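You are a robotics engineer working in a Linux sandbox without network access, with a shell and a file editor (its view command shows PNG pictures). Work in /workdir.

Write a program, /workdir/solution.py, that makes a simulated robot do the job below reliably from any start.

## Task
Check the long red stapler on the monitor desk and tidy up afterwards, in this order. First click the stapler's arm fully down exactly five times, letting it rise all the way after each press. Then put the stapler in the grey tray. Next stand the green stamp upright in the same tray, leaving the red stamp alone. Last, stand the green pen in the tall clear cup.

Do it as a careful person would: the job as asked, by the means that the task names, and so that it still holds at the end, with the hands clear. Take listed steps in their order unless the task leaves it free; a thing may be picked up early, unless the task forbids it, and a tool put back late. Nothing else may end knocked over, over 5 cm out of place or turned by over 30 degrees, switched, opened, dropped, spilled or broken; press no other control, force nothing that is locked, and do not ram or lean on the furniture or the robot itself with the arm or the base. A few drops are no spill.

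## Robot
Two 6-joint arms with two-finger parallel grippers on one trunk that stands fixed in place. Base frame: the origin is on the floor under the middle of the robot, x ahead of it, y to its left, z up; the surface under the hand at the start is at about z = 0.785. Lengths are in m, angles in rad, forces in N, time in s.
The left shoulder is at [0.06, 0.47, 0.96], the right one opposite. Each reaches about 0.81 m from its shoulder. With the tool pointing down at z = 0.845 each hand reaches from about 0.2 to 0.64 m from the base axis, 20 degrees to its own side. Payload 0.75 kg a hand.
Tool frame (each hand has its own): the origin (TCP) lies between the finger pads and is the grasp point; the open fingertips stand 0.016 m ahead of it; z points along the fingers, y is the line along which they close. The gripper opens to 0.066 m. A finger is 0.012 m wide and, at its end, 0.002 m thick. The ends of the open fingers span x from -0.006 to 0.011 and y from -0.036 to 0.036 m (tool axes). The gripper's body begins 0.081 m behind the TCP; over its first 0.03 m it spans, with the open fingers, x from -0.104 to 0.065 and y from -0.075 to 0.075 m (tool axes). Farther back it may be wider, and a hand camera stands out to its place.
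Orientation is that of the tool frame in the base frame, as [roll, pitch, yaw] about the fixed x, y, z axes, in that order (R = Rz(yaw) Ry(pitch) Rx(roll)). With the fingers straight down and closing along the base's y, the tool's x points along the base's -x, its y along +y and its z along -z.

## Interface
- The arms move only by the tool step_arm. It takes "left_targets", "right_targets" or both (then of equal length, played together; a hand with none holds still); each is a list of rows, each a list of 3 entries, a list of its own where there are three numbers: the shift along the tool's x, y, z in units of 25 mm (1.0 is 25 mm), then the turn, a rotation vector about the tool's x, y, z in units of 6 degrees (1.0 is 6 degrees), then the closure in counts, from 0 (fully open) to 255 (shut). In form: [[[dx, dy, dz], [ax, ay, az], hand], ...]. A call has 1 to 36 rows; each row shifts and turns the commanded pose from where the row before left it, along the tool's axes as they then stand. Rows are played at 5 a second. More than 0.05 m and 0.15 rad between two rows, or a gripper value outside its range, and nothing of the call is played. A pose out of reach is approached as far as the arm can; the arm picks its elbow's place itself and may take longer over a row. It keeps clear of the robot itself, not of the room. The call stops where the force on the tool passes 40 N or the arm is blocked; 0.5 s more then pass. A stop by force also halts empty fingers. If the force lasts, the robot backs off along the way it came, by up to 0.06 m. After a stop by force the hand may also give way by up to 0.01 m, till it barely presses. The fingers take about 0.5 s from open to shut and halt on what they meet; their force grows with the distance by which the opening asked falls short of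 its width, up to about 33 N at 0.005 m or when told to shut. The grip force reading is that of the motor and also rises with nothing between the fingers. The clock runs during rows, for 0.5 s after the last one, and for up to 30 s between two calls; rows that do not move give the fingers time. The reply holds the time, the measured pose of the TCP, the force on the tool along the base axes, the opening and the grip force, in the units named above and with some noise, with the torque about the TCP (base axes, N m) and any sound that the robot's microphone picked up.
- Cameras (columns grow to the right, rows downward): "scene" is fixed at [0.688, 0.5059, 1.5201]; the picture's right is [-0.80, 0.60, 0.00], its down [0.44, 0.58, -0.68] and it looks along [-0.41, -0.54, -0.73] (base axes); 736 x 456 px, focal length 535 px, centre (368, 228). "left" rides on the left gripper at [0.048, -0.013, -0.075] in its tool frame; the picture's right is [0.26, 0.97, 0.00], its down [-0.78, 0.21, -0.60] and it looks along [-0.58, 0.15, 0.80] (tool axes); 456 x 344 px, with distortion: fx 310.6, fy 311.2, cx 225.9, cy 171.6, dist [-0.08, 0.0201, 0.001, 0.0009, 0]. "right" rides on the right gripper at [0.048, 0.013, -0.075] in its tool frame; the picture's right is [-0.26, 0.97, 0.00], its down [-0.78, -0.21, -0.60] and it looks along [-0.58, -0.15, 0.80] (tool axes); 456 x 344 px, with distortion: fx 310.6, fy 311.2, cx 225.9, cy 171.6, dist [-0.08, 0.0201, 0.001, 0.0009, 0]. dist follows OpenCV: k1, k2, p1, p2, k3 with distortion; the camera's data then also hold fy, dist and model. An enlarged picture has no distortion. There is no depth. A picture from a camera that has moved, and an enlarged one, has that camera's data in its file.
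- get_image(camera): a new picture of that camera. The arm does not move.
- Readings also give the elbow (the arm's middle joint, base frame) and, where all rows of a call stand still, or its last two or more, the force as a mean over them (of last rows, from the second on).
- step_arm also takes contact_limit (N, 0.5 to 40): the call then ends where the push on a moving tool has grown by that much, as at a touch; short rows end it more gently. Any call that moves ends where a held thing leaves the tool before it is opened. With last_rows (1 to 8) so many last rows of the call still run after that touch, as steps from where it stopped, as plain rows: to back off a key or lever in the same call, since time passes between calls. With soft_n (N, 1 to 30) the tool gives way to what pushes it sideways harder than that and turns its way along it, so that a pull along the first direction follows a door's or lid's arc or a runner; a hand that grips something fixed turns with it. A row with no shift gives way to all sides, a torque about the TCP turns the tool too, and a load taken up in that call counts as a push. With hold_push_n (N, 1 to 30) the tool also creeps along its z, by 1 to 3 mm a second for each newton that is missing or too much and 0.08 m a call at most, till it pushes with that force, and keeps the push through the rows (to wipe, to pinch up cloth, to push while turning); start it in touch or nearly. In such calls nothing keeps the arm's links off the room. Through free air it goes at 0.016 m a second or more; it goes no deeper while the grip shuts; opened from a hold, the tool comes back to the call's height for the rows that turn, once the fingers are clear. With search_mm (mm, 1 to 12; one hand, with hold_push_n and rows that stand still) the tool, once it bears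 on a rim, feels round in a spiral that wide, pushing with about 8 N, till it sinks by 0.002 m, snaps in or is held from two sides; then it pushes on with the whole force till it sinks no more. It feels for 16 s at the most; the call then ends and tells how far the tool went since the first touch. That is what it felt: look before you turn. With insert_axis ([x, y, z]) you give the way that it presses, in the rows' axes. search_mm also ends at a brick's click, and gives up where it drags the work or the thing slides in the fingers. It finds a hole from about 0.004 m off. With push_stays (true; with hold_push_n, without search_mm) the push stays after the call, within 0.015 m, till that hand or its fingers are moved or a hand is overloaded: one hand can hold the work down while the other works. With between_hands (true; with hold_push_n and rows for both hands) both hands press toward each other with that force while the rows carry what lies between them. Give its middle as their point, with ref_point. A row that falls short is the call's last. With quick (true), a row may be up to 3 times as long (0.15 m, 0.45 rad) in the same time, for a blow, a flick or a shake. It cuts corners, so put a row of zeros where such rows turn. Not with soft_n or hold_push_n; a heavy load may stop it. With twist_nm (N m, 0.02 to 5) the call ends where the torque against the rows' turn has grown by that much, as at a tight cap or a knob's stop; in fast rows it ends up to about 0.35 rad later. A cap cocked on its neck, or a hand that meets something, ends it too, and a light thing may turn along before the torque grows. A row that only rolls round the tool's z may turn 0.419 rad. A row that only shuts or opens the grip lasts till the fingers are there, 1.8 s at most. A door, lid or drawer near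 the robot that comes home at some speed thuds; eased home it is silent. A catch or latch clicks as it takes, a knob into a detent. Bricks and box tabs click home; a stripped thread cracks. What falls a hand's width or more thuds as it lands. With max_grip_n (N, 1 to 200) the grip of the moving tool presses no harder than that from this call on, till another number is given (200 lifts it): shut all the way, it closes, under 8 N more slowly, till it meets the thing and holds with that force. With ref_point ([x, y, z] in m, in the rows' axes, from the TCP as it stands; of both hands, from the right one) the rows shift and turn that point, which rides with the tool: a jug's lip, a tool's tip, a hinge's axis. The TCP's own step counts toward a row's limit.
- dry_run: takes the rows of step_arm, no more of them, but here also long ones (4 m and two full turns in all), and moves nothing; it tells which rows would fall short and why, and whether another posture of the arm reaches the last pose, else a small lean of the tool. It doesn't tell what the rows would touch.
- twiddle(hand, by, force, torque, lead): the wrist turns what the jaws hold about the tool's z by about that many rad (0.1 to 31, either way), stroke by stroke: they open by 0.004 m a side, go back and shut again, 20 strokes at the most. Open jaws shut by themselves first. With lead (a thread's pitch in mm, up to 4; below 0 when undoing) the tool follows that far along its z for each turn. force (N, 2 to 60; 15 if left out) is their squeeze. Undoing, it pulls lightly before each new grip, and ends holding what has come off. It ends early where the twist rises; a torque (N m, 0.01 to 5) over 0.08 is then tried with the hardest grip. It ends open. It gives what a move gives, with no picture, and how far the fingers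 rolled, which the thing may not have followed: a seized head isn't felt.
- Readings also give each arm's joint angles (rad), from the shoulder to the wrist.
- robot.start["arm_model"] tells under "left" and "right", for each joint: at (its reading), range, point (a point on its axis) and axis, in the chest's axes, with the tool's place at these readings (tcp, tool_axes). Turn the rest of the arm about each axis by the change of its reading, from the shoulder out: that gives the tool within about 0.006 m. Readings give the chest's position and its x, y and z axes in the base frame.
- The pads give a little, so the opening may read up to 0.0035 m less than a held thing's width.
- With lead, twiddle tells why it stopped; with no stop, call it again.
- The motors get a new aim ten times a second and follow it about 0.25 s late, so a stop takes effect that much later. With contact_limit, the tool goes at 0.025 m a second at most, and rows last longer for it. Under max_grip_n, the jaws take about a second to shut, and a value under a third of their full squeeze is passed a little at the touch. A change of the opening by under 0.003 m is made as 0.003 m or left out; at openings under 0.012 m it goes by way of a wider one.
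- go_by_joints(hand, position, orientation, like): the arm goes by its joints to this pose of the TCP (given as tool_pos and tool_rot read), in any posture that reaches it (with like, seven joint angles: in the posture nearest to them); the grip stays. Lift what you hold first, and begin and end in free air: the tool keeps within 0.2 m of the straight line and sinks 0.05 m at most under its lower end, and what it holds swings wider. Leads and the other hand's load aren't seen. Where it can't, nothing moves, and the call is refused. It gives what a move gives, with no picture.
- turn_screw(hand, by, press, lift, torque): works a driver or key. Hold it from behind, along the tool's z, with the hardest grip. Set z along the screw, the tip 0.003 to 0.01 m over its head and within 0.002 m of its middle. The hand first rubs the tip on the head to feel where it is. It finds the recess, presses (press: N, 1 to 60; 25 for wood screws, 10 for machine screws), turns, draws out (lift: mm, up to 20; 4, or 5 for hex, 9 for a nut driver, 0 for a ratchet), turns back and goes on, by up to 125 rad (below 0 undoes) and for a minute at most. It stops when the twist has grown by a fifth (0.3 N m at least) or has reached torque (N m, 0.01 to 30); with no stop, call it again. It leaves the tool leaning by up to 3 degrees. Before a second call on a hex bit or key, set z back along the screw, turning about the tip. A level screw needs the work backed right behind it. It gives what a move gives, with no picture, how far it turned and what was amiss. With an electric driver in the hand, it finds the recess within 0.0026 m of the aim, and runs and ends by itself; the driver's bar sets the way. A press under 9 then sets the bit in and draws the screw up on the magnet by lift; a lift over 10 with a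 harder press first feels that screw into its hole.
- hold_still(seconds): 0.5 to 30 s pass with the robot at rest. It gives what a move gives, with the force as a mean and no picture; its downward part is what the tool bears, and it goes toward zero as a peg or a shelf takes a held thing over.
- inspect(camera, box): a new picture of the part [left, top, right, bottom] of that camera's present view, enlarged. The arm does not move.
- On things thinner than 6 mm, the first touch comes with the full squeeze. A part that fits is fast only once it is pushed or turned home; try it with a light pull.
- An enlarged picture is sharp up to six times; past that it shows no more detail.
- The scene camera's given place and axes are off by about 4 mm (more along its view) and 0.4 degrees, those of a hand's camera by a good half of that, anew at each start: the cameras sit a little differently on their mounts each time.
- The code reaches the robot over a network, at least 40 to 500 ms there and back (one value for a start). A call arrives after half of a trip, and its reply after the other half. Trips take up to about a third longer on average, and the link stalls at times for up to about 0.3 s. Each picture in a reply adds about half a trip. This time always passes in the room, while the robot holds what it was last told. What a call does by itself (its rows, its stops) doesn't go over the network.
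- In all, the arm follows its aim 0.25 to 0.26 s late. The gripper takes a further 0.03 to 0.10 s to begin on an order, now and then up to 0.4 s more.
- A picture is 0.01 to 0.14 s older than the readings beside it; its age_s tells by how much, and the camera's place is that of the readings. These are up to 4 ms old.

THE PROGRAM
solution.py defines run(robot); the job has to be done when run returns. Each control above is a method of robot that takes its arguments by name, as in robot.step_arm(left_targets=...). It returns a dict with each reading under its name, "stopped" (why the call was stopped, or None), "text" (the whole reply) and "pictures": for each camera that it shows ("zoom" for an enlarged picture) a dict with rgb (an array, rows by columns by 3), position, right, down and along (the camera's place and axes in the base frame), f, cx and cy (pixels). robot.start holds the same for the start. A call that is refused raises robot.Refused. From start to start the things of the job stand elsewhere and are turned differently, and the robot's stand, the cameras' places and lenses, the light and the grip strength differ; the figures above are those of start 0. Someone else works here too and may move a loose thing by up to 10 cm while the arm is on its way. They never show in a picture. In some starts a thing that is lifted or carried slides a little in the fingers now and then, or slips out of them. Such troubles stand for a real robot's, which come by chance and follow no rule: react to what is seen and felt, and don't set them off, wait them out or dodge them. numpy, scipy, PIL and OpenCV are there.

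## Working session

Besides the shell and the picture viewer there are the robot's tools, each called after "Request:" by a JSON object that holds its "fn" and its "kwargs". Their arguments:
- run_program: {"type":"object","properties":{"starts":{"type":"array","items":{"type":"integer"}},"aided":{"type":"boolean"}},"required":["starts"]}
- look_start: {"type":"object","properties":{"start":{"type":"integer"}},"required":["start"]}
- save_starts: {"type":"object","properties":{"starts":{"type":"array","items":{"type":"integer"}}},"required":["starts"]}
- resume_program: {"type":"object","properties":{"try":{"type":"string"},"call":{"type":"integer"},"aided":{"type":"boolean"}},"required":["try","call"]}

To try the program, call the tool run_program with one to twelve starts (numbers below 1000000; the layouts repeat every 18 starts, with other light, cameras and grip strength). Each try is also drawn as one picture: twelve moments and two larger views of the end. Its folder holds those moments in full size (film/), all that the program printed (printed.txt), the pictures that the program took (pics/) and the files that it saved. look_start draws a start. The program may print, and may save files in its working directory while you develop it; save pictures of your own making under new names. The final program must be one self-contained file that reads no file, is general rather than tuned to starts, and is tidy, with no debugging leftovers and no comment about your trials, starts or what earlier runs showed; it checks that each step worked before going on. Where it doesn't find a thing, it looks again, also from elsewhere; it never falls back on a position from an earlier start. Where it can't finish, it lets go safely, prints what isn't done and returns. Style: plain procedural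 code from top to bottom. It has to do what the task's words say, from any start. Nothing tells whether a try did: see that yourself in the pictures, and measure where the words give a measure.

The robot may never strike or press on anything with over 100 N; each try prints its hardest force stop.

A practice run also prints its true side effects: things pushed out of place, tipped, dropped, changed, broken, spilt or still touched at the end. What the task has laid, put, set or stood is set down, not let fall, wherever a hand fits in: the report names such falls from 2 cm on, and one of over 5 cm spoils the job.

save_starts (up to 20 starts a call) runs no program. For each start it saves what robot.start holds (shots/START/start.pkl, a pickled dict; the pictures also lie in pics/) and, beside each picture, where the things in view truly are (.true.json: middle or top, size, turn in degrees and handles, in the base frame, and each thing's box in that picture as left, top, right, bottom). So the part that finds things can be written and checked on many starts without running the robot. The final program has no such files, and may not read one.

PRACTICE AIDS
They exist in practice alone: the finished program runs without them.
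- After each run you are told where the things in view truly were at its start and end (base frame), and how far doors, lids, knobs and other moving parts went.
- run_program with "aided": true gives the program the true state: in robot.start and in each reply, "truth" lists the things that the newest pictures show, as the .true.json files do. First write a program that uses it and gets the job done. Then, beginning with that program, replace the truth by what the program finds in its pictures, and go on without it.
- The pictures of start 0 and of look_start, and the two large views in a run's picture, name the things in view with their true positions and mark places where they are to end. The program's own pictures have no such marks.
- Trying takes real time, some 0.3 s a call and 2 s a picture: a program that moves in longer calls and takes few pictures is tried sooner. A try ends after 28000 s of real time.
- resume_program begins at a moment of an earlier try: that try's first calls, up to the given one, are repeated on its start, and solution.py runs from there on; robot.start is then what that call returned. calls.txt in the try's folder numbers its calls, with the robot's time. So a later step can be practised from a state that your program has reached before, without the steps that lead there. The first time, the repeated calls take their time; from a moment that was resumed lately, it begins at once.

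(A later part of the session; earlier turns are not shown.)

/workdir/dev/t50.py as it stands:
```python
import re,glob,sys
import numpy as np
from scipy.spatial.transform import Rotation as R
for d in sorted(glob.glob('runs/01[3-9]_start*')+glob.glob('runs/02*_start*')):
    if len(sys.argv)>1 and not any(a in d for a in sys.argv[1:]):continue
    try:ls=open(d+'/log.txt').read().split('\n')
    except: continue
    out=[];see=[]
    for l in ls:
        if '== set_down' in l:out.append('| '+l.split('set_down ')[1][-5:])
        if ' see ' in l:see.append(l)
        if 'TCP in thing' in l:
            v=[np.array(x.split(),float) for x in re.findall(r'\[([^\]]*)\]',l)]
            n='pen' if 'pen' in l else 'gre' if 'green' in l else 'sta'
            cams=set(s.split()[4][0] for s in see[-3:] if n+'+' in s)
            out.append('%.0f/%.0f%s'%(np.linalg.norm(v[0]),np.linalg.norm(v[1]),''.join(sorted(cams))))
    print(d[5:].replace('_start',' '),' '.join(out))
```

Request:
{"fn": "run_program", "kwargs": {"starts": [64,66,67,68,69,70,71,72,73,74,75,76]}}

```text
start 64: the program ran to its end; ended at 429 s after 294 calls; force stops 0; side effects: none; picture: runs/016_start64/film.png
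truly, at the start (base frame, m): stapler arm middle [0.328, -0.043, 0.826], turned to -0.0 degrees (shut 0.0, open 9.0); stapler middle [0.329, -0.043, 0.801], turned -178.0 degrees; scrap tray top [0.313, -0.178, 0.788], turned 178.0 degrees; passed stamp middle [0.56, -0.02, 0.82], turned -90.0 degrees; pen middle [0.401, 0.06, 0.79], turned -158.0 degrees; tall sample cup middle [0.46, 0.253, 0.828], turned -152.0 degrees; scrap tray middle [0.313, -0.178, 0.796], turned 178.0 degrees; reject stamp middle [0.53, 0.25, 0.82], turned -90.0 degrees; computer power button middle [0.627, 0.185, 0.914], slid to -0.0 (shut 0.0, open 0.004); die plug knob middle [0.513, -0.544, 1.052], slid to 0.0 (shut 0.0, open 0.035); power adapter middle [0.665, -0.095, 0.801], turned -98.0 degrees; tied cable bundle middle [0.676, 0.066, 0.799], turned -78.0 degrees
truly, at the end (base frame, m): stapler arm middle [0.313, -0.144, 0.829], turned to -0.0 degrees (shut 0.0, open 9.0); stapler middle [0.315, -0.144, 0.804], turned 179.0 degrees; passed stamp middle [0.353, -0.224, 0.823], turned -2.0 degrees; pen middle [0.451, 0.252, 0.86], turned -179.0 degrees; tall sample cup middle [0.46, 0.253, 0.828], turned -152.0 degrees; scrap tray middle [0.313, -0.178, 0.796], turned 178.0 degrees; power adapter middle [0.665, -0.095, 0.801], turned -98.0 degrees; die plug knob middle [0.513, -0.544, 1.052], slid to 0.0 (shut 0.0, open 0.035); reject stamp middle [0.53, 0.25, 0.82], turned -90.0 degrees; computer monitor middle [0.735, 0.485, 1.062], turned -90.0 degrees; computer power button middle [0.627, 0.185, 0.914], slid to -0.0 (shut 0.0, open 0.004); tied cable bundle middle [0.676, 0.066, 0.799], turned -78.0 degrees
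truly, parts that move: stapler arm turns from 0 (shut) to 9 (open) degrees: -0 at the start, -0 to 9 on the way, -0 at the end; computer power button slides from 0 (shut) to 4 (open) mm: -0 at the start, -0 to -0 on the way, -0 at the end; die plug knob slides from 0 (shut) to 35 (open) mm: 0 at the start, 0 to 0 on the way, 0 at the end; right desk outlet switch turns from 0 (shut) to 24 (open) degrees: 24 at the start, 24 to 24 on the way, 24 at the end
Trouble: the pen has slid in the fingers.
All done.

start 66: the program ran to its end; ended at 531 s after 338 calls; force stops 0; side effects: none; picture: runs/016_start66/film.png
truly, at the start (base frame, m): stapler arm middle [0.461, 0.073, 0.826], turned to -0.0 degrees (shut 0.0, open 9.0); stapler middle [0.462, 0.072, 0.801], turned 132.0 degrees; scrap tray top [0.36, -0.207, 0.788], turned 108.0 degrees; passed stamp middle [0.56, -0.02, 0.82], turned -90.0 degrees; pen middle [0.305, 0.148, 0.79], turned 165.0 degrees; tall sample cup middle [0.352, 0.085, 0.828], turned 9.0 degrees; scrap tray middle [0.36, -0.207, 0.796], turned 108.0 degrees; computer power button middle [0.627, 0.185, 0.914], slid to -0.0 (shut 0.0, open 0.004); reject stamp middle [0.53, 0.25, 0.82], turned -90.0 degrees; power adapter middle [0.665, -0.095, 0.801], turned -98.0 degrees
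truly, at the end (base frame, m): stapler arm middle [0.394, -0.197, 0.829], turned to -0.0 degrees (shut 0.0, open 9.0); stapler middle [0.393, -0.196, 0.804], turned -72.0 degrees; passed stamp middle [0.33, -0.259, 0.823], turned 108.0 degrees; pen middle [0.355, 0.094, 0.859], turned 72.0 degrees; tall sample cup middle [0.352, 0.085, 0.828], turned 9.0 degrees; scrap tray middle [0.36, -0.207, 0.796], turned 108.0 degrees; power adapter middle [0.665, -0.095, 0.801], turned -98.0 degrees; reject stamp middle [0.53, 0.25, 0.82], turned -90.0 degrees
truly, parts that move: stapler arm turns from 0 (shut) to 9 (open) degrees: -0 at the start, -0 to 9 on the way, -0 at the end; computer power button slides from 0 (shut) to 4 (open) mm: -0 at the start, -0 to -0 on the way, -0 at the end; right desk outlet switch turns from 0 (shut) to 24 (open) degrees: 24 at the start, 24 to 24 on the way, 24 at the end; melt flow tester heat button slides from 0 (shut) to 4 (open) mm: -0 at the start, -0 to -0 on the way, -0 at the end; melt flow bench drawer slides from 0 (shut) to 410 (open) mm: 0 at the start, 0 to 0 on the way, 0 at the end
All done.

start 67: the program ran to its end; ended at 415 s after 292 calls; force stops 0; side effects: none; picture: runs/016_start67/film.png
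truly, at the start (base frame, m): stapler arm middle [0.492, 0.096, 0.826], turned to -0.0 degrees (shut 0.0, open 9.0); stapler middle [0.493, 0.096, 0.801], turned -169.0 degrees; scrap tray top [0.357, -0.247, 0.788], turned -105.0 degrees; passed stamp middle [0.56, -0.02, 0.82], turned -90.0 degrees; pen middle [0.304, 0.117, 0.79], turned 164.0 degrees; tall sample cup middle [0.46, 0.236, 0.828], turned -139.0 degrees; scrap tray middle [0.357, -0.247, 0.796], turned -105.0 degrees; computer power button middle [0.627, 0.185, 0.914], slid to -0.0 (shut 0.0, open 0.004); reject stamp middle [0.53, 0.25, 0.82], turned -90.0 degrees; power adapter middle [0.665, -0.095, 0.801], turned -98.0 degrees
truly, at the end (base frame, m): stapler arm middle [0.39, -0.258, 0.829], turned to -0.0 degrees (shut 0.0, open 9.0); stapler middle [0.39, -0.257, 0.804], turned -105.0 degrees; scrap tray top [0.357, -0.247, 0.788], turned -105.0 degrees; passed stamp middle [0.339, -0.199, 0.823], turned -106.0 degrees; pen middle [0.451, 0.233, 0.86], turned -167.0 degrees; tall sample cup middle [0.46, 0.236, 0.828], turned -139.0 degrees; scrap tray middle [0.357, -0.247, 0.796], turned -105.0 degrees; die plug knob middle [0.513, -0.544, 1.052], slid to 0.0 (shut 0.0, open 0.035); power adapter middle [0.665, -0.095, 0.801], turned -98.0 degrees; reject stamp middle [0.53, 0.25, 0.82], turned -90.0 degrees; computer monitor middle [0.735, 0.485, 1.062], turned -90.0 degrees; computer power button middle [0.627, 0.185, 0.914], slid to -0.0 (shut 0.0, open 0.004); adapter cord middle [0.717, -0.254, 0.789]
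truly, parts that move: stapler arm turns from 0 (shut) to 9 (open) degrees: -0 at the start, -0 to 9 on the way, -0 at the end; computer power button slides from 0 (shut) to 4 (open) mm: -0 at the start, -0 to -0 on the way, -0 at the end; die plug knob slides from 0 (shut) to 35 (open) mm: 0 at the start, 0 to 0 on the way, 0 at the end; melt flow tester start button slides from 0 (shut) to 4 (open) mm: -0 at the start, -0 to -0 on the way, -0 at the end; melt flow tester heat button slides from 0 (shut) to 4 (open) mm: -0 at the start, -0 to -0 on the way, -0 at the end; melt flow bench drawer slides from 0 (shut) to 410 (open) mm: 0 at the start, 0 to 0 on the way, 0 at the end; right desk outlet switch turns from 0 (shut) to 24 (open) degrees: 24 at the start, 24 to 24 on the way, 24 at the end
All done.

start 68: the program ran to its end; ended at 446 s after 298 calls; force stops 0; side effects: none; picture: runs/016_start68/film.png
truly, at the start (base frame, m): stapler arm middle [0.488, -0.045, 0.826], turned to -0.0 degrees (shut 0.0, open 9.0); stapler middle [0.487, -0.045, 0.801], turned -5.0 degrees; scrap tray top [0.428, -0.201, 0.788], turned 165.0 degrees; passed stamp middle [0.61, 0.03, 0.82], turned -90.0 degrees; pen middle [0.326, 0.099, 0.79], turned -89.0 degrees; tall sample cup middle [0.489, 0.235, 0.828], turned 0.0 degrees; scrap tray middle [0.428, -0.201, 0.796], turned 165.0 degrees; reject stamp middle [0.58, 0.3, 0.82], turned -90.0 degrees; computer power button middle [0.677, 0.235, 0.914], slid to -0.0 (shut 0.0, open 0.004)
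truly, at the end (base frame, m): stapler arm middle [0.439, -0.169, 0.829], turned to -0.0 degrees (shut 0.0, open 9.0); stapler middle [0.437, -0.169, 0.804], turned -15.0 degrees; scrap tray top [0.428, -0.201, 0.788], turned 166.0 degrees; passed stamp middle [0.456, -0.254, 0.823], turned -15.0 degrees; pen middle [0.487, 0.227, 0.858], turned -102.0 degrees; tall sample cup middle [0.489, 0.235, 0.828], turned 0.0 degrees; scrap tray middle [0.428, -0.201, 0.796], turned 166.0 degrees; reject stamp middle [0.58, 0.3, 0.82], turned -90.0 degrees; power adapter middle [0.715, -0.045, 0.801], turned -98.0 degrees; computer power button middle [0.677, 0.235, 0.914], slid to -0.0 (shut 0.0, open 0.004); adapter cord middle [0.767, -0.204, 0.789]
truly, parts that move: stapler arm turns from 0 (shut) to 9 (open) degrees: -0 at the start, -0 to 9 on the way, -0 at the end; computer power button slides from 0 (shut) to 4 (open) mm: -0 at the start, -0 to -0 on the way, -0 at the end; die plug knob slides from 0 (shut) to 35 (open) mm: 0 at the start, 0 to 0 on the way, 0 at the end; melt flow tester start button slides from 0 (shut) to 4 (open) mm: -0 at the start, -0 to -0 on the way, -0 at the end; melt flow bench drawer slides from 0 (shut) to 410 (open) mm: 0 at the start, 0 to 0 on the way, 0 at the end; right desk outlet switch turns from 0 (shut) to 24 (open) degrees: 24 at the start, 24 to 24 on the way, 24 at the end
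All done.

start 69: the program ran to its end; ended at 401 s after 240 calls; force stops 0; side effects: none; picture: runs/016_start69/film.png
truly, at the start (base frame, m): stapler arm middle [0.438, 0.047, 0.826], turned to -0.0 degrees (shut 0.0, open 9.0); stapler middle [0.438, 0.046, 0.801], turned 86.0 degrees; scrap tray top [0.35, -0.222, 0.788], turned -31.0 degrees; passed stamp middle [0.56, -0.07, 0.82], turned -90.0 degrees; pen middle [0.333, 0.19, 0.79], turned -32.0 degrees; tall sample cup middle [0.38, 0.081, 0.828], turned 87.0 degrees; scrap tray middle [0.35, -0.222, 0.796], turned -31.0 degrees; reject stamp middle [0.53, 0.2, 0.82], turned -90.0 degrees; computer power button middle [0.627, 0.135, 0.914], slid to -0.0 (shut 0.0, open 0.004); power adapter middle [0.665, -0.145, 0.801], turned -98.0 degrees
truly, at the end (base frame, m): stapler arm middle [0.368, -0.194, 0.829], turned to -0.0 degrees (shut 0.0, open 9.0); stapler middle [0.367, -0.193, 0.804], turned -30.0 degrees; scrap tray top [0.35, -0.222, 0.788], turned -31.0 degrees; passed stamp middle [0.36, -0.28, 0.823], turned 149.0 degrees; pen middle [0.381, 0.091, 0.859], turned 76.0 degrees; tall sample cup middle [0.38, 0.081, 0.828], turned 87.0 degrees; scrap tray middle [0.35, -0.222, 0.796], turned -31.0 degrees; power adapter middle [0.665, -0.145, 0.801], turned -98.0 degrees; computer power button middle [0.627, 0.135, 0.914], slid to -0.0 (shut 0.0, open 0.004); reject stamp middle [0.53, 0.2, 0.82], turned -90.0 degrees; tied cable bundle middle [0.676, 0.016, 0.799], turned -78.0 degrees; adapter cord middle [0.717, -0.304, 0.789]
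truly, parts that move: stapler arm turns from 0 (shut) to 9 (open) degrees: -0 at the start, -0 to 9 on the way, -0 at the end; computer power button slides from 0 (shut) to 4 (open) mm: -0 at the start, -0 to -0 on the way, -0 at the end; right desk outlet switch turns from 0 (shut) to 24 (open) degrees: 24 at the start, 24 to 24 on the way, 24 at the end; die plug knob slides from 0 (shut) to 35 (open) mm: 0 at the start, 0 to 0 on the way, 0 at the end
All done.

start 70: the program ran to its end; ended at 577 s after 413 calls; force stops 0; side effects: none; picture: runs/016_start70/film.png
truly, at the start (base frame, m): stapler arm middle [0.471, 0.011, 0.826], turned to -0.0 degrees (shut 0.0, open 9.0); stapler middle [0.471, 0.01, 0.801], turned 106.0 degrees; scrap tray top [0.406, -0.214, 0.788], turned -144.0 degrees; passed stamp middle [0.61, 0.03, 0.82], turned -90.0 degrees; pen middle [0.43, 0.172, 0.79], turned -70.0 degrees; tall sample cup middle [0.527, 0.286, 0.828], turned 169.0 degrees; scrap tray middle [0.406, -0.214, 0.796], turned -144.0 degrees; reject stamp middle [0.58, 0.3, 0.82], turned -90.0 degrees; computer power button middle [0.677, 0.235, 0.914], slid to -0.0 (shut 0.0, open 0.004)
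truly, at the end (base frame, m): stapler arm middle [0.428, -0.241, 0.829], turned to -0.0 degrees (shut 0.0, open 9.0); stapler middle [0.427, -0.242, 0.804], turned 36.0 degrees; scrap tray top [0.406, -0.214, 0.788], turned -144.0 degrees; passed stamp middle [0.412, -0.154, 0.823], turned 37.0 degrees; pen middle [0.524, 0.296, 0.86], turned 104.0 degrees; tall sample cup middle [0.527, 0.286, 0.828], turned 169.0 degrees; scrap tray middle [0.406, -0.214, 0.796], turned -144.0 degrees; reject stamp middle [0.58, 0.3, 0.82], turned -90.0 degrees; computer power button middle [0.677, 0.235, 0.914], slid to -0.0 (shut 0.0, open 0.004); computer monitor middle [0.785, 0.535, 1.062], turned -90.0 degrees
truly, parts that move: stapler arm turns from 0 (shut) to 9 (open) degrees: -0 at the start, -0 to 9 on the way, -0 at the end; computer power button slides from 0 (shut) to 4 (open) mm: -0 at the start, -0 to -0 on the way, -0 at the end; die plug knob slides from 0 (shut) to 35 (open) mm: 0 at the start, 0 to 0 on the way, 0 at the end; melt flow tester start button slides from 0 (shut) to 4 (open) mm: -0 at the start, -0 to -0 on the way, -0 at the end; melt flow tester heat button slides from 0 (shut) to 4 (open) mm: -0 at the start, -0 to -0 on the way, -0 at the end; melt flow tester purge button slides from 0 (shut) to 4 (open) mm: -0 at the start, -0 to -0 on the way, -0 at the end; melt flow bench drawer slides from 0 (shut) to 410 (open) mm: 0 at the start, 0 to 0 on the way, 0 at the end; melt flow tester cut button slides from 0 (shut) to 4 (open) mm: -0 at the start, -0 to -0 on the way, -0 at the end
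All done.

start 71: the program ran to its end; ended at 559 s after 330 calls; force stops 0; side effects: none; picture: runs/016_start71/film.png
truly, at the start (base frame, m): stapler arm middle [0.453, 0.013, 0.826], turned to -0.0 degrees (shut 0.0, open 9.0); stapler middle [0.454, 0.012, 0.801], turned 141.0 degrees; scrap tray top [0.416, -0.195, 0.788], turned 47.0 degrees; passed stamp middle [0.56, -0.02, 0.82], turned -90.0 degrees; pen middle [0.289, 0.035, 0.79], turned 80.0 degrees; tall sample cup middle [0.41, 0.122, 0.828], turned -59.0 degrees; reject stamp middle [0.53, 0.25, 0.82], turned -90.0 degrees; computer power button middle [0.627, 0.185, 0.914], slid to -0.0 (shut 0.0, open 0.004); scrap tray middle [0.416, -0.195, 0.796], turned 47.0 degrees; tied cable bundle middle [0.676, 0.066, 0.799], turned -78.0 degrees
truly, at the end (base frame, m): stapler arm middle [0.393, -0.171, 0.829], turned to -0.0 degrees (shut 0.0, open 9.0); stapler middle [0.392, -0.173, 0.804], turned 47.0 degrees; scrap tray top [0.416, -0.195, 0.788], turned 47.0 degrees; passed stamp middle [0.477, -0.196, 0.823], turned -133.0 degrees; pen middle [0.401, 0.121, 0.859], turned 164.0 degrees; tall sample cup middle [0.41, 0.122, 0.828], turned -59.0 degrees; scrap tray middle [0.416, -0.195, 0.796], turned 47.0 degrees; power adapter middle [0.665, -0.095, 0.801], turned -98.0 degrees; reject stamp middle [0.53, 0.25, 0.82], turned -90.0 degrees; adapter cord middle [0.717, -0.254, 0.789]; computer power button middle [0.627, 0.185, 0.914], slid to -0.0 (shut 0.0, open 0.004)
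truly, parts that move: stapler arm turns from 0 (shut) to 9 (open) degrees: -0 at the start, -0 to 9 on the way, -0 at the end; computer power button slides from 0 (shut) to 4 (open) mm: -0 at the start, -0 to -0 on the way, -0 at the end; die plug knob slides from 0 (shut) to 35 (open) mm: 0 at the start, 0 to 0 on the way, 0 at the end; right desk outlet switch turns from 0 (shut) to 24 (open) degrees: 24 at the start, 24 to 24 on the way, 24 at the end
All done.

start 72: the program ran to its end; ended at 509 s after 296 calls; force stops 0; side effects: none; picture: runs/016_start72/film.png
truly, at the start (base frame, m): stapler arm middle [0.43, 0.045, 0.826], turned to -0.0 degrees (shut 0.0, open 9.0); stapler middle [0.431, 0.045, 0.801], turned -166.0 degrees; scrap tray top [0.316, -0.136, 0.788], turned 102.0 degrees; passed stamp middle [0.56, 0.03, 0.82], turned -90.0 degrees; pen middle [0.431, 0.227, 0.79], turned -89.0 degrees; tall sample cup middle [0.383, 0.149, 0.828], turned -108.0 degrees; scrap tray middle [0.316, -0.136, 0.796], turned 102.0 degrees; computer power button middle [0.627, 0.235, 0.914], slid to -0.0 (shut 0.0, open 0.004); reject stamp middle [0.53, 0.3, 0.82], turned -90.0 degrees; tied cable bundle middle [0.676, 0.116, 0.799], turned -78.0 degrees
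truly, at the end (base frame, m): stapler arm middle [0.344, -0.129, 0.829], turned to -0.0 degrees (shut 0.0, open 9.0); stapler middle [0.345, -0.13, 0.804], turned 103.0 degrees; passed stamp middle [0.265, -0.102, 0.823], turned -78.0 degrees; pen middle [0.374, 0.143, 0.859], turned 36.0 degrees; tall sample cup middle [0.383, 0.149, 0.828], turned -108.0 degrees; scrap tray middle [0.316, -0.133, 0.796], turned 102.0 degrees; power adapter middle [0.665, -0.045, 0.801], turned -98.0 degrees; reject stamp middle [0.53, 0.3, 0.82], turned -90.0 degrees; adapter cord middle [0.717, -0.204, 0.789]; computer power button middle [0.627, 0.235, 0.914], slid to -0.0 (shut 0.0, open 0.004)
truly, parts that move: stapler arm turns from 0 (shut) to 9 (open) degrees: -0 at the start, -0 to 9 on the way, -0 at the end; computer power button slides from 0 (shut) to 4 (open) mm: -0 at the start, -0 to -0 on the way, -0 at the end; die plug knob slides from 0 (shut) to 35 (open) mm: 0 at the start, 0 to 0 on the way, 0 at the end; melt flow tester start button slides from 0 (shut) to 4 (open) mm: -0 at the start, -0 to -0 on the way, -0 at the end; melt flow tester heat button slides from 0 (shut) to 4 (open) mm: -0 at the start, -0 to -0 on the way, -0 at the end; right desk outlet switch turns from 0 (shut) to 24 (open) degrees: 24 at the start, 24 to 24 on the way, 24 at the end
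All done.

start 73: the program ran to its end; ended at 564 s after 373 calls; force stops 0; side effects: none; picture: runs/016_start73/film.png
truly, at the start (base frame, m): stapler arm middle [0.474, 0.143, 0.826], turned to -0.0 degrees (shut 0.0, open 9.0); stapler middle [0.474, 0.144, 0.801], turned -107.0 degrees; scrap tray top [0.359, -0.178, 0.788], turned -41.0 degrees; passed stamp middle [0.56, 0.03, 0.82], turned -90.0 degrees; pen middle [0.308, 0.183, 0.79], turned -131.0 degrees; tall sample cup middle [0.419, 0.267, 0.828], turned 56.0 degrees; scrap tray middle [0.359, -0.178, 0.796], turned -41.0 degrees; reject stamp middle [0.53, 0.3, 0.82], turned -90.0 degrees; computer power button middle [0.627, 0.235, 0.914], slid to -0.0 (shut 0.0, open 0.004)
truly, at the end (base frame, m): stapler arm middle [0.382, -0.154, 0.829], turned to -0.0 degrees (shut 0.0, open 9.0); stapler middle [0.381, -0.153, 0.804], turned -40.0 degrees; passed stamp middle [0.371, -0.229, 0.823], turned 140.0 degrees; pen middle [0.423, 0.275, 0.859], turned 57.0 degrees; tall sample cup middle [0.419, 0.267, 0.828], turned 56.0 degrees; scrap tray middle [0.359, -0.178, 0.796], turned -41.0 degrees; power adapter middle [0.665, -0.045, 0.801], turned -98.0 degrees; reject stamp middle [0.53, 0.3, 0.82], turned -90.0 degrees; adapter cord middle [0.717, -0.204, 0.789]; computer power button middle [0.627, 0.235, 0.914], slid to -0.0 (shut 0.0, open 0.004); computer monitor middle [0.735, 0.535, 1.062], turned -90.0 degrees
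truly, parts that move: stapler arm turns from 0 (shut) to 9 (open) degrees: -0 at the start, -0 to 9 on the way, -0 at the end; computer power button slides from 0 (shut) to 4 (open) mm: -0 at the start, -0 to -0 on the way, -0 at the end; die plug knob slides from 0 (shut) to 35 (open) mm: 0 at the start, 0 to 0 on the way, 0 at the end; melt flow tester start button slides from 0 (shut) to 4 (open) mm: -0 at the start, -0 to -0 on the way, -0 at the end; melt flow tester heat button slides from 0 (shut) to 4 (open) mm: -0 at the start, -0 to -0 on the way, -0 at the end; right desk outlet switch turns from 0 (shut) to 24 (open) degrees: 24 at the start, 24 to 24 on the way, 24 at the end
Trouble: the pen is not where it was.
Trouble: the pen has slid in the fingers.
All done.

start 74: the program ran to its end; ended at 373 s after 247 calls; force stops 0; side effects: none; picture: runs/016_start74/film.png
truly, at the start (base frame, m): stapler arm middle [0.404, -0.024, 0.826], turned to -0.0 degrees (shut 0.0, open 9.0); stapler middle [0.405, -0.024, 0.801], turned -176.0 degrees; scrap tray top [0.449, -0.26, 0.788], turned 112.0 degrees; passed stamp middle [0.56, -0.02, 0.82], turned -90.0 degrees; pen middle [0.388, 0.238, 0.79], turned 89.0 degrees; tall sample cup middle [0.433, 0.061, 0.828], turned -90.0 degrees; reject stamp middle [0.53, 0.25, 0.82], turned -90.0 degrees; computer power button middle [0.627, 0.185, 0.914], slid to -0.0 (shut 0.0, open 0.004); scrap tray middle [0.449, -0.26, 0.796], turned 112.0 degrees; tied cable bundle middle [0.676, 0.066, 0.799], turned -78.0 degrees
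truly, at the end (base frame, m): stapler arm middle [0.418, -0.278, 0.829], turned to -0.0 degrees (shut 0.0, open 9.0); stapler middle [0.418, -0.28, 0.804], turned 111.0 degrees; scrap tray top [0.449, -0.26, 0.788], turned 112.0 degrees; passed stamp middle [0.475, -0.207, 0.823], turned 112.0 degrees; pen middle [0.431, 0.071, 0.859], turned 99.0 degrees; tall sample cup middle [0.433, 0.061, 0.828], turned -90.0 degrees; scrap tray middle [0.449, -0.26, 0.796], turned 112.0 degrees
truly, parts that move: stapler arm turns from 0 (shut) to 9 (open) degrees: -0 at the start, -0 to 9 on the way, -0 at the end; computer power button slides from 0 (shut) to 4 (open) mm: -0 at the start, -0 to -0 on the way, -0 at the end; die plug knob slides from 0 (shut) to 35 (open) mm: 0 at the start, 0 to 0 on the way, 0 at the end; right desk outlet switch turns from 0 (shut) to 24 (open) degrees: 24 at the start, 24 to 24 on the way, 24 at the end
All done.

start 75: the program ran to its end; ended at 639 s after 394 calls; force stops 0; side effects: none; picture: runs/016_start75/film.png
truly, at the start (base frame, m): stapler arm middle [0.275, -0.014, 0.826], turned to -0.0 degrees (shut 0.0, open 9.0); stapler middle [0.274, -0.014, 0.801], turned 16.0 degrees; scrap tray top [0.409, -0.203, 0.788], turned 164.0 degrees; passed stamp middle [0.51, -0.02, 0.82], turned -90.0 degrees; pen middle [0.278, 0.172, 0.79], turned -6.0 degrees; tall sample cup middle [0.395, 0.068, 0.828], turned 114.0 degrees; scrap tray middle [0.409, -0.203, 0.796], turned 164.0 degrees; computer power button middle [0.577, 0.185, 0.914], slid to -0.0 (shut 0.0, open 0.004); reject stamp middle [0.48, 0.25, 0.82], turned -90.0 degrees; power adapter middle [0.615, -0.095, 0.801], turned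 -98.0 degrees; tied cable bundle middle [0.626, 0.066, 0.799], turned -78.0 degrees
truly, at the end (base frame, m): stapler arm middle [0.421, -0.171, 0.829], turned to -0.0 degrees (shut 0.0, open 9.0); stapler middle [0.419, -0.17, 0.804], turned -16.0 degrees; scrap tray top [0.409, -0.203, 0.788], turned 164.0 degrees; passed stamp middle [0.359, -0.235, 0.823], turned 164.0 degrees; pen middle [0.387, 0.061, 0.859], turned -148.0 degrees; tall sample cup middle [0.395, 0.068, 0.828], turned 114.0 degrees; scrap tray middle [0.409, -0.203, 0.796], turned 164.0 degrees; power adapter middle [0.615, -0.095, 0.801], turned -98.0 degrees; reject stamp middle [0.48, 0.25, 0.82], turned -90.0 degrees; adapter cord middle [0.667, -0.254, 0.789]; computer power button middle [0.577, 0.185, 0.914], slid to -0.0 (shut 0.0, open 0.004)
truly, parts that move: stapler arm turns from 0 (shut) to 9 (open) degrees: -0 at the start, -0 to 9 on the way, -0 at the end; computer power button slides from 0 (shut) to 4 (open) mm: -0 at the start, -0 to -0 on the way, -0 at the end; right desk outlet switch turns from 0 (shut) to 24 (open) degrees: 24 at the start, 24 to 24 on the way, 24 at the end; die plug knob slides from 0 (shut) to 35 (open) mm: 0 at the start, 0 to 0 on the way, 0 at the end
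Trouble: the green stamp slipped out of the fingers.
Trouble: the green stamp has slid in the fingers.
All done.

start 76: the program ran to its end; ended at 379 s after 254 calls; force stops 0; side effects: none; picture: runs/016_start76/film.png
truly, at the start (base frame, m): stapler arm middle [0.4, 0.002, 0.826], turned to -0.0 degrees (shut 0.0, open 9.0); stapler middle [0.4, 0.003, 0.801], turned -100.0 degrees; scrap tray top [0.369, -0.236, 0.788], turned 64.0 degrees; passed stamp middle [0.56, -0.02, 0.82], turned -90.0 degrees; pen middle [0.376, 0.213, 0.79], turned 136.0 degrees; tall sample cup middle [0.474, 0.042, 0.828], turned 76.0 degrees; scrap tray middle [0.369, -0.236, 0.796], turned 64.0 degrees; reject stamp middle [0.53, 0.25, 0.82], turned -90.0 degrees; computer power button middle [0.627, 0.185, 0.914], slid to -0.0 (shut 0.0, open 0.004)
truly, at the end (base frame, m): stapler arm middle [0.401, -0.249, 0.829], turned to -0.0 degrees (shut 0.0, open 9.0); stapler middle [0.4, -0.251, 0.804], turned 64.0 degrees; scrap tray top [0.369, -0.236, 0.788], turned 64.0 degrees; passed stamp middle [0.329, -0.217, 0.823], turned 64.0 degrees; pen middle [0.465, 0.045, 0.859], turned 128.0 degrees; tall sample cup middle [0.474, 0.042, 0.828], turned 76.0 degrees; scrap tray middle [0.369, -0.236, 0.796], turned 64.0 degrees; power adapter middle [0.665, -0.095, 0.801], turned -98.0 degrees; adapter cord middle [0.717, -0.254, 0.789]; reject stamp middle [0.53, 0.25, 0.82], turned -90.0 degrees; computer power button middle [0.627, 0.185, 0.914], slid to -0.0 (shut 0.0, open 0.004)
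truly, parts that move: stapler arm turns from 0 (shut) to 9 (open) degrees: -0 at the start, -0 to 9 on the way, -0 at the end; computer power button slides from 0 (shut) to 4 (open) mm: -0 at the start, -0 to -0 on the way, -0 at the end; melt flow tester start button slides from 0 (shut) to 4 (open) mm: -0 at the start, -0 to -0 on the way, -0 at the end; melt flow tester heat button slides from 0 (shut) to 4 (open) mm: -0 at the start, -0 to -0 on the way, -0 at the end; melt flow bench drawer slides from 0 (shut) to 410 (open) mm: 0 at the start, 0 to 0 on the way, 0 at the end; right desk outlet switch turns from 0 (shut) to 24 (open) degrees: 24 at the start, 24 to 24 on the way, 24 at the end
All done.
```

```bash
cd /workdir; python3 dev/t50.py 016; for d in runs/016_start*; do echo -n "$(basename $d) clicks $(grep -c ' click [0-9]' $d/log.txt) presses $(grep -c ' press [lr]' $d/log.txt) "; grep TEXT $d/log.txt | cut -c1-160 | tr '\n' ' '; tail -1 $d/log.txt | cut -c1-28; done; for s in 70 75; do grep -E "PLAN|!!|== (set_down|tidy)|search.*True" runs/016_start$s/log.txt | cut -c1-140; done
```

```text
016 64 | apler 1/1lrs 0/0lrs 0/1lrs | stamp 3/3lrs 1/0lrs 0/0lrs | stamp 2/1lrs 6/5lrs 0/0lrs | pen 7/6s 6/8rs | pen 0/0rs 1/0rs 0/0rs
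016 66 | apler 1/1lr 1/0lrs 1/0lrs | apler 1/1lrs 1/1lrs 0/0lrs | stamp 2/0lr 1/0lrs 1/0lrs | stamp 2/0lr 1/1rs 0/0rs | pen 3/0rs 1/1rs 1/0rs
016 67 | apler 1/0lrs 0/0lrs 0/0lrs | apler 1/0lrs 0/0lr 1/0lr | stamp 4/1rs 0/1rs 1/0r | pen 3/1rs 1/0rs 1/0rs
016 68 | apler 1/1lrs 0/1lrs 1/0lrs | stamp 10/1lrs 1/1lrs 0/0lrs | stamp 2/1lrs 0/1lr 0/1lr | pen 10/13 4/4lr 1/1lr
016 69 | apler 2/1lrs 1/1rs 1/0rs | stamp 1/1lr 2/1lrs 1/1rs | pen 1/1r 1/1rs 1/0rs
016 70 | apler 2/2lrs 0/0lrs 1/0lrs | apler 1/1lrs 2/1lrs 1/0lrs | stamp 3/1lrs 1/0 1/0 | stamp 2/1lrs 1/0lr 0/0lr | pen 1/1r 0/1rs 0/0rs
016 71 | apler 1/1lrs 2/1lrs 1/0lrs | apler 2/1lrs 0/0lrs 1/0lrs | stamp 4/1lr 1/1lrs 1/0lrs | stamp 1/0lrs 1/0lr 1/0lr | pen 3/2rs 2/2rs 0/0rs
016 72 | apler 2/1lrs 2/1 1/1 | stamp 1/0ls 1/0lrs 0/0lr | stamp 1/0lrs 1/0lrs 1/0lrs | pen 8/6r 3/2lrs 2/1lrs
016 73 | apler 0/1lrs 2/1lrs 1/1lrs | apler 2/1lrs 0/1lrs 0/0lrs | stamp 5/13 3/2lr 8/8l | stamp 23/3lrs 6/2lrs 0/0lrs | pen 4/3s 24/32rs | pen 2/1rs 3/2rs 0/1rs
016 74 | apler 1/0lrs 0/0 7/2 | stamp 8/2lrs 1/0rs 1/0rs | pen 5/1rs 2/2rs 1/0rs
016 75 | apler 1/1lrs 6/5lrs 1/0lrs | stamp 2/0lr | stamp 1/1l 1/1l 1/1 | stamp 1/1r 1/1lrs 3/3lrs | stamp 1/0lrs 31/1lrs | stamp 1/1lrs 1/0lrs 0/0lrs | pen 1/1r 3/1rs 1/1rs
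016 76 | apler 1/0lr 1/1lrs 0/0lrs | stamp 2/1lr 2/1lrs 0/0rs | pen 3/2rs 2/2r 1/0r
016_start64 clicks 5 presses 5  426.8 c294 END cpu 38 {'lef
016_start66 clicks 5 presses 5  528.0 c338 END cpu 43 {'lef
016_start67 clicks 5 presses 5  413.6 c292 END cpu 33 {'lef
016_start68 clicks 5 presses 5  442.8 c298 END cpu 39 {'lef
016_start69 clicks 5 presses 5  397.9 c240 END cpu 31 {'lef
016_start70 clicks 5 presses 5  573.7 c413 END cpu 58 {'lef
016_start71 clicks 5 presses 5  554.2 c330 END cpu 44 {'lef
016_start72 clicks 5 presses 5  504.0 c296 END cpu 39 {'lef
016_start73 clicks 5 presses 5  560.3 c373 END cpu 49 {'lef
016_start74 clicks 5 presses 5  371.6 c247 END cpu 34 {'lef
016_start75 clicks 5 presses 5  241.9 c153 TEXT stopped in row 18 (right hand): the held thing left the tool; the commanded pose is now the measured one ['stopped in row 18 (right hand): the   636.3 c394 END cpu 83 {'lef
016_start76 clicks 5 presses 5  376.0 c254 END cpu 31 {'lef
   0.0 c4  search scene stapler False True [471.7  12.8 785. ]
   0.0 c5  search scene green stamp False True [610.9  32.1 785. ]
   0.0 c6  search scene tray False True [ 406.2 -212.4  785. ]
   0.0 c7  search scene pen False True [431.4 175.2 790. ]
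   0.0 c8  search scene red stamp False True [580.5 302.2 785. ]
   0.0 c9  search scene cup False True [527.  288.2 785. ]
 126.2 c74 == tidy stapler
 126.2 c77 PLAN stapler left tilt 30 turn -0 [ 0.  0. 44.] RELAY
 154.5 c93 == set_down stapler
 192.2 c123 PLAN stapler right tilt 10 turn 180 [ 0.  0. 44.] 
 221.2 c140 == set_down stapler
 266.9 c177 == tidy green stamp
 266.9 c180 PLAN green stamp left tilt 60 turn -150 [ 0.  0. 52.] RELAY
 296.0 c194 == set_down green stamp
 361.7 c227 PLAN green stamp right tilt 10 turn 180 [ 0.  0. 52.] 
 387.9 c242 == set_down green stamp
 428.0 c274 == tidy pen
 428.0 c277 PLAN pen left tilt 0 turn -0 [43.2  0.  11.8] 
 459.1 c296 == set_down pen
 474.9 c315  search scene cup False True [712.7 -91.2 785. ]
 517.9 c372  search scene cup False True [712.9 -91.1 785. ]
 517.9 c375  search right cup False True [524.5 289.2 785. ]
 573.7 c407 == tidy stapler
 573.7 c409 == tidy green stamp
 573.7 c411 == tidy pen
   0.0 c4  search scene stapler False True [272.4 -15.1 785. ]
   0.0 c5  search scene green stamp False True [507.6 -21.  785. ]
   0.0 c6  search scene tray False True [ 406.1 -202.5  785. ]
   0.0 c7  search scene pen False True [274.9 173.4 790. ]
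   0.0 c8  search scene red stamp False True [476.8 249.8 785. ]
   0.0 c9  search scene cup False True [392.2  67.7 785.1]
 120.0 c70 == tidy stapler
 120.0 c73 PLAN stapler right tilt 0 turn 180 [ 0.  0. 44.] 
 146.8 c89 == set_down stapler
 194.4 c125 == tidy green stamp
 194.4 c128 PLAN green stamp right tilt -30 turn -15 [ 0.  0. 52.] 
 228.4 c146 == set_down green stamp
 246.5 c153 !! play the green stamp slipped out of the fingers
 256.9 c156 == tidy green stamp
 256.9 c165  search scene green stamp True False 
 256.9 c166  search left green stamp True True [423.5 -35.1 799. ]
 256.9 c170 PLAN green stamp right tilt 70 turn -90 [ 0.   6.6 49.6] RELAY
 298.2 c190 == set_down green stamp
 349.7 c220 PLAN green stamp right tilt -50 turn 90 [ 0.   5.4 56.5] RELAY
 385.3 c235 == set_down green stamp
 450.4 c270 PLAN green stamp right tilt 10 turn -0 [ 0.  0. 52.] 
 478.9 c287 == set_down green stamp
 500.4 c300 !! set_down the green stamp has slid in the fingers
 506.8 c301 == tidy green stamp
 506.8 c301 == set_down green stamp
 542.8 c334 == tidy pen
 542.8 c337 PLAN pen left tilt 10 turn 180 [30.3  0.  13.1] 
 579.8 c353 == set_down pen
 636.3 c388 == tidy stapler
 636.3 c390 == tidy green stamp
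 636.3 c392 == tidy pen
```

View /workdir/runs/016_start75/film.png

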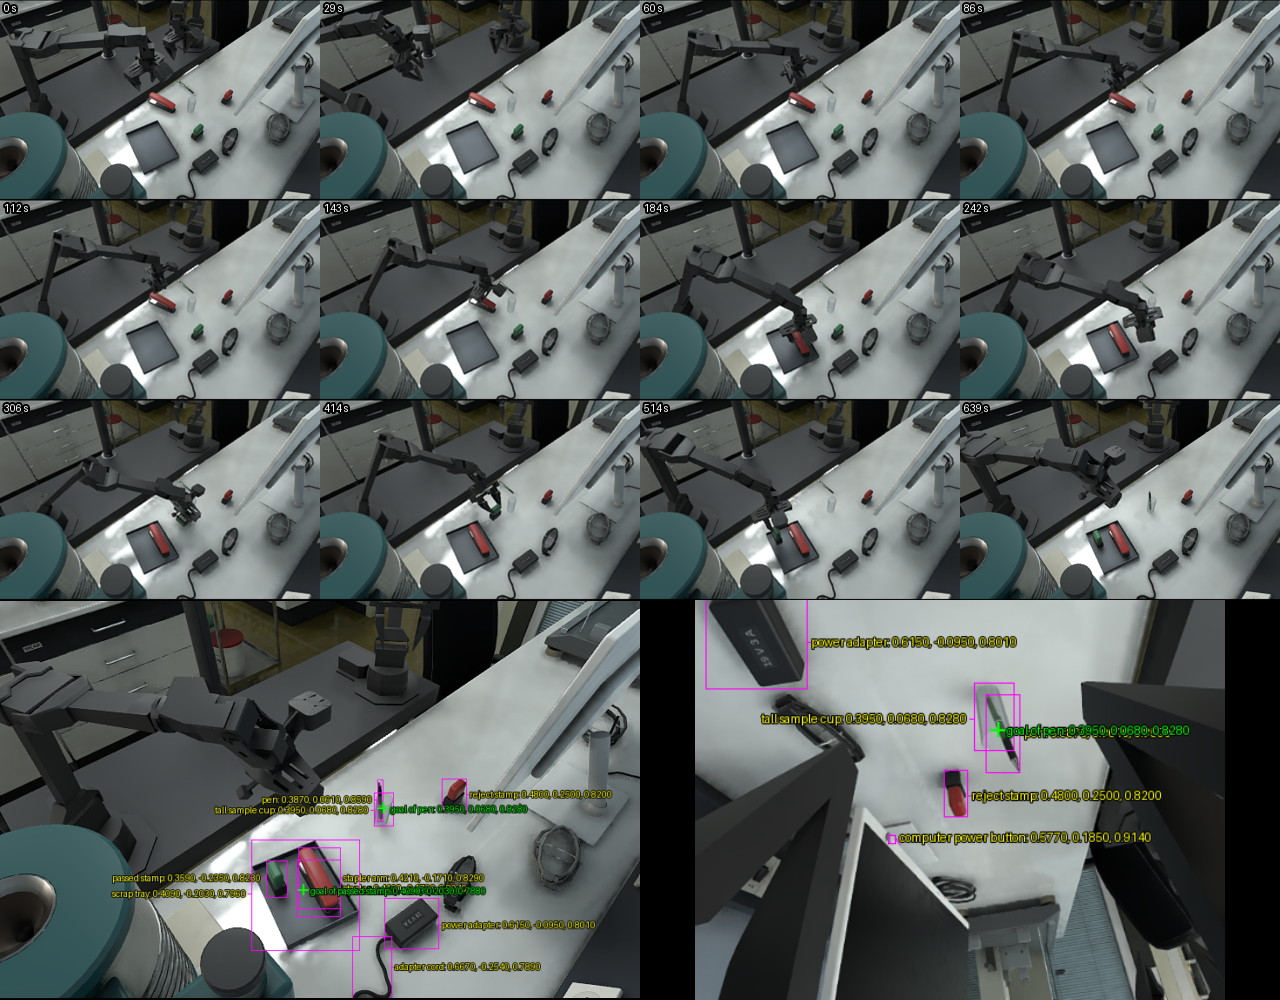

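```bash
cd /workdir && awk '/== set_down pen/{f=1} f' runs/016_start70/log.txt | cut -c1-170 | head -60; echo; awk '/== set_down stapler/{f=1} f' runs/016_start74/log.txt | cut -c1-150 | grep -v "see.*sta?0/0" | awk 'NR<32 || /TCP|reach|fingers/' | head -44
```

```text
 459.1 c296 == set_down pen
 459.1 c299  see v182 left f292 pen?125/6
 459.1 c299  see v183 scene f2406 red+100/50 cup?83/9
 459.1 c299  see v184 right f1098 pen+125/69
 459.1 c299  look pen True moved [ 0.2  1.1 -0.5] [-0.5 -0.9  0.3] TCP in thing [43.1 -0.1 10. ] held
 464.5 c300  travel r [ 424.4 -187.9 1083. ] miss [-2.5  3.  -2.1] 0.8deg q [ 0.4  0.   1.6  0.6  1.1 -1.1] w66.0
 464.5 c300 == find cup
 464.5 c301  see v185 scene f2944 red+100/130 cup?87/36
 464.5 c302  see v186 right f1383 red+100/44
 464.5 c302  look cup None moved [0.6 0.3 0. ] [-0.   0.  -0.1] at [525.4 288.6 785.3] err 
 469.6 c303  travel r [ 208.9 -227.2 1142.8] miss [ 0.4 -1.7 -1.6] 0.5deg q [ 1.  -0.7  2.  -0.   1.1  0. ] w66.0
 469.6 c304  see v187 scene f2944 red+100/130 cup?91/34
 469.6 c305  see v188 right f1666 
 469.6 c305  look cup None moved [0.4 0.4 0. ] [ 0.  0. -0.] at [525.8 289.  785.3] err 
 469.6 c309  search scene cup False False 
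 469.6 c311  search right cup False False 
 474.9 c312  travel r [ 225.5 -253.9 1117.8] miss [ 0.7 -0.1 -0.3] 0.5deg q [ 0.9 -0.5  1.9  0.   1.4 -0. ] w66.0
 474.9 c315  see v189 scene f2598 cup+73/64
 474.9 c315  search scene cup False True [712.7 -91.2 785. ]
 474.9 c316  see v190 scene f2572 cup?60/62
 474.9 c317  see v191 right f1420 
 474.9 c317  look cup None moved [0.1 0.1 0. ] [-0.   0.   0.7] at [712.8 -91.2 785. ] err 
 474.9 c319  search right cup False False 
 479.4 c320  travel r [ 192.6 -223.2 1131.2] miss [-0.6 -0.5 -0.7] 0.4deg q [ 1.1 -0.6  2.  -0.   1.2  0. ] w66.0
 479.4 c324  see v192 scene f2598 cup?62/66
 479.4 c324  search scene cup False False 
 479.4 c326  search right cup False False 
 484.6 c327  travel r [ 261.4 -310.1 1101.7] miss [ 2.6 -0.3  0.2] 1.0deg q [ 0.7 -0.4  1.8  0.   1.6 -0. ] w66.0
 484.6 c331  see v193 scene f2598 cup?64/66
 484.6 c331  search scene cup False False 
 484.6 c333  search right cup False False 
 489.9 c334  travel r [ 166.3 -217.6 1120.2] miss [-2.   1.8 -0.1] 0.8deg q [ 1.2 -0.5  1.9 -0.   1.3 -0. ] w66.0
 489.9 c338  search scene cup False False 
 489.9 c340  search right cup False False 
 494.6 c341  travel r [ 244.  -262.  1126.4] miss [-1.1 -0.3  0.1] 0.5deg q [ 0.8 -0.6  1.9  0.   1.3 -0. ] w66.0
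 494.6 c344  see v194 scene f2598 cup?63/67
 494.6 c345  search scene cup False False 
 494.6 c347  search right cup False False 
 500.8 c348  travel r [ 271.9  -74.5 1045.5] miss [-1.5 -1.2  1.2] 0.5deg q [ 1.1  0.2  1.4 -0.1  1.4  0.7] w66.0
 500.8 c352  search scene cup False False 
 500.8 c354  search right cup False False 
 505.8 c355  travel r [ 208.2  -26.3 1063.5] miss [ 0.4 -2.7  8.5] 1.4deg q [ 1.3  0.1  1.5 -0.2  1.2  0.6] w66.0
 505.8 c359  search scene cup False False 
 505.8 c361  search right cup False False 
 511.8 c362  travel r [ 296.8 -213.7 1060.2] miss [ 2.2  0.1 -4.8] 0.8deg q [ 0.8 -0.   1.6  0.   1.6  0.7] w66.0
 511.8 c365  see v195 scene f2598 cup?61/64
 511.8 c366  search scene cup False False 
 511.8 c368  search right cup False False 
 517.9 c369  travel r [ 165.5  -29.7 1048.5] miss [-0.1 -0.6  0.7] 0.5deg q [ 1.4  0.2  1.4 -0.1  1.4  0.6] w66.0
 517.9 c372  see v196 scene f2598 cup+71/64
 517.9 c372  search scene cup False True [712.9 -91.1 785. ]
 517.9 c373  see v197 scene f2598 cup?63/64
 517.9 c374  see v198 right f1159 
 517.9 c374  look cup None moved [ 0.  -0.1  0. ] [ 0.   0.  -0.6] at [713.  -91.2 785. ] err 
 517.9 c375  see v199 right f1330 red?75/6 cup+92/56
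 517.9 c375  search right cup False True [524.5 289.2 785. ]
 517.9 c376  see v200 scene f2936 red+100/130 cup?73/34
 517.9 c377  see v201 right f1330 red?100/9 cup+86/58
 517.9 c377  look cup True moved [ 1.3  0.5 -0. ] [-0.   0.  -0.4] at [525.8 289.6 785. ] err 
 535.0 c380  travel l [525.7 299.6 999.1] miss [-1.3  0.1 -3. ] 0.7deg q [ 0.1  0.6  1.6 -1.5  1.6  2.2] w8.5

 144.9 c90 == set_down stapler
 144.9 c93  see v031 right f292 sta+94/25 cup?95/34
 144.9 c93  see v032 scene f1945 sta+100/44 gre+95/100 tra?100/11 pen+82/55 cup+100/83
 144.9 c93  see v033 left f795 sta+96/100 gre+100/130 tra?67/5 cup+87/94
 144.9 c93  look stapler True moved [ 1.   0.1 -0.2] [ 0.2  0.3 -0.1] TCP in thing [ 0.8  0.  41.6] held
 147.6 c94  travel l [ 193.1  220.8 1136.5] miss [ 1.7 -0.6 -0. ] 0.4deg q [-1.1 -0.6  2.   0.   1.2 -0. ] w66.0
 147.6 c94 == find tray
 147.6 c95  see v034 scene f996 sta+100/72 gre+95/130 tra+70/67 pen+85/99 red+93/124 cup+100/83
 147.6 c95  look tray True moved [-0.  0. -0.] [-0. -0. -0.] at [ 450.4 -261.1  784.9] err 
 157.0 c97  travel r [ 419.2 -274.5  864.5] miss [-1.3 -0.7 -0.4] 1.1deg q [ 0.7  0.4  1.7 -0.5  1.2 -1. ] w33.0
 157.0 c98  see v035 scene f996 sta-35/41 gre+97/130 tra?58/41 pen+94/99 red+93/124 cup+100/100
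 157.0 c99  see v036 left f649 gre+100/36 tra+100/83 cup?87/36
 157.0 c99  look tray True moved [-0.3  0.  -0. ] [-0.  0.  0.] at [ 450.1 -261.1  784.9] err 
 157.0 c102  see v037 right f292 sta?100/22 tra?90/16
 157.0 c102  see v038 scene f1504 sta-35/41 tra?62/41 cup?100/8
 157.0 c102  see v039 left f993 tra+100/67
 157.0 c102  see v040 right f292 sta?93/23 tra?82/17
 157.0 c102  see v041 scene f1504 sta-35/41 tra?62/41 cup?100/8
 157.0 c102  see v042 left f993 tra+100/67
 157.0 c102  see v043 right f292 sta?87/23 tra?90/16
 157.0 c102  see v044 scene f1504 sta-37/42 tra?62/41 cup?100/11
 157.0 c102  see v045 left f993 tra+100/67
 157.0 c102  see v046 right f292 sta?93/22 tra?100/14
 157.0 c102  see v047 scene f1504 sta-37/42 tra?62/41 cup?100/11
 157.0 c102  see v048 left f993 tra+100/67
 157.0 c102  see v049 right f292 sta?67/28 tra?90/16
 157.0 c102  see v050 scene f1504 sta?21/38 tra?62/41 cup?100/11
 157.0 c102  see v051 left f993 sta?0/36 tra+100/67
 157.0 c102  see v052 right f292 sta-15/41 tra?100/14
 157.0 c102  see v053 scene f1504 sta?9/34 tra?62/41 cup?100/11
 157.0 c102  see v054 left f993 tra+100/67
 157.0 c102  look stapler True moved [0. 0. 0.] [0. 0. 0.] TCP in thing [ 0.8  0.  41.6] held
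 163.2 c104  reach r [ 420.6 -274.3  864.5] miss [ 0.3 -0.2 -0.3] 0.3deg F [  0.9   1.5 -11.2] w33.0
 166.6 c106  reach r [ 420.6 -274.3  839.5] miss [-0.4 -0.3  0. ] 0.3deg F [2.9 3.3 4.2] w33.0
 166.6 c111  look stapler True moved [-6.6 -0.9  1.9] [ 0.6  1.3 -0.5] TCP in thing [ 6.6 -0.8 46.5] held
 172.0 c112  reach r [ 422.1 -279.7  844.3] miss [0.4 0.1 0.4] 0.3deg F [ 9.   8.7 -9.8] w33.0
 173.4 c113  reach r [ 422.1 -279.7  834.3] miss [0.1 0.6 0.1] 0.6deg F [1.  1.7 4.1] w33.0
 177.2 c116  fingers r 0.056 ->56.0 0.0
 180.5 c117  reach r [ 414.1 -258.9  877.8] miss [-3.5  0.1 -3.6] 0.8deg F [-1.8 -3.2 -9.5] w56.0
 205.7 c133  reach r [555.3 -31.4 854.2] miss [ 1.3 -0.7  0.4] 0.3deg F [3.1 4.  0.5] w66.0
 211.6 c138  reach r [562.2 -19.2 837.3] miss [3.  0.9 6. ] 0.9deg F [17.2 13.  -2.1] w66.0
 215.6 c141  fingers r 0 ->27.0 20.8
 219.6 c143  reach r [559.5 -21.9 855.7] miss [-0.1  0.5  5.3] 0.6deg F [-3.5 -0.6 -9.5] w27.0
 219.6 c146  look green stamp True moved [-6.9  2.2  4.2] [-0.3 -0.7  2.1] TCP in thing [-11.2  -0.3  44.4] held
```

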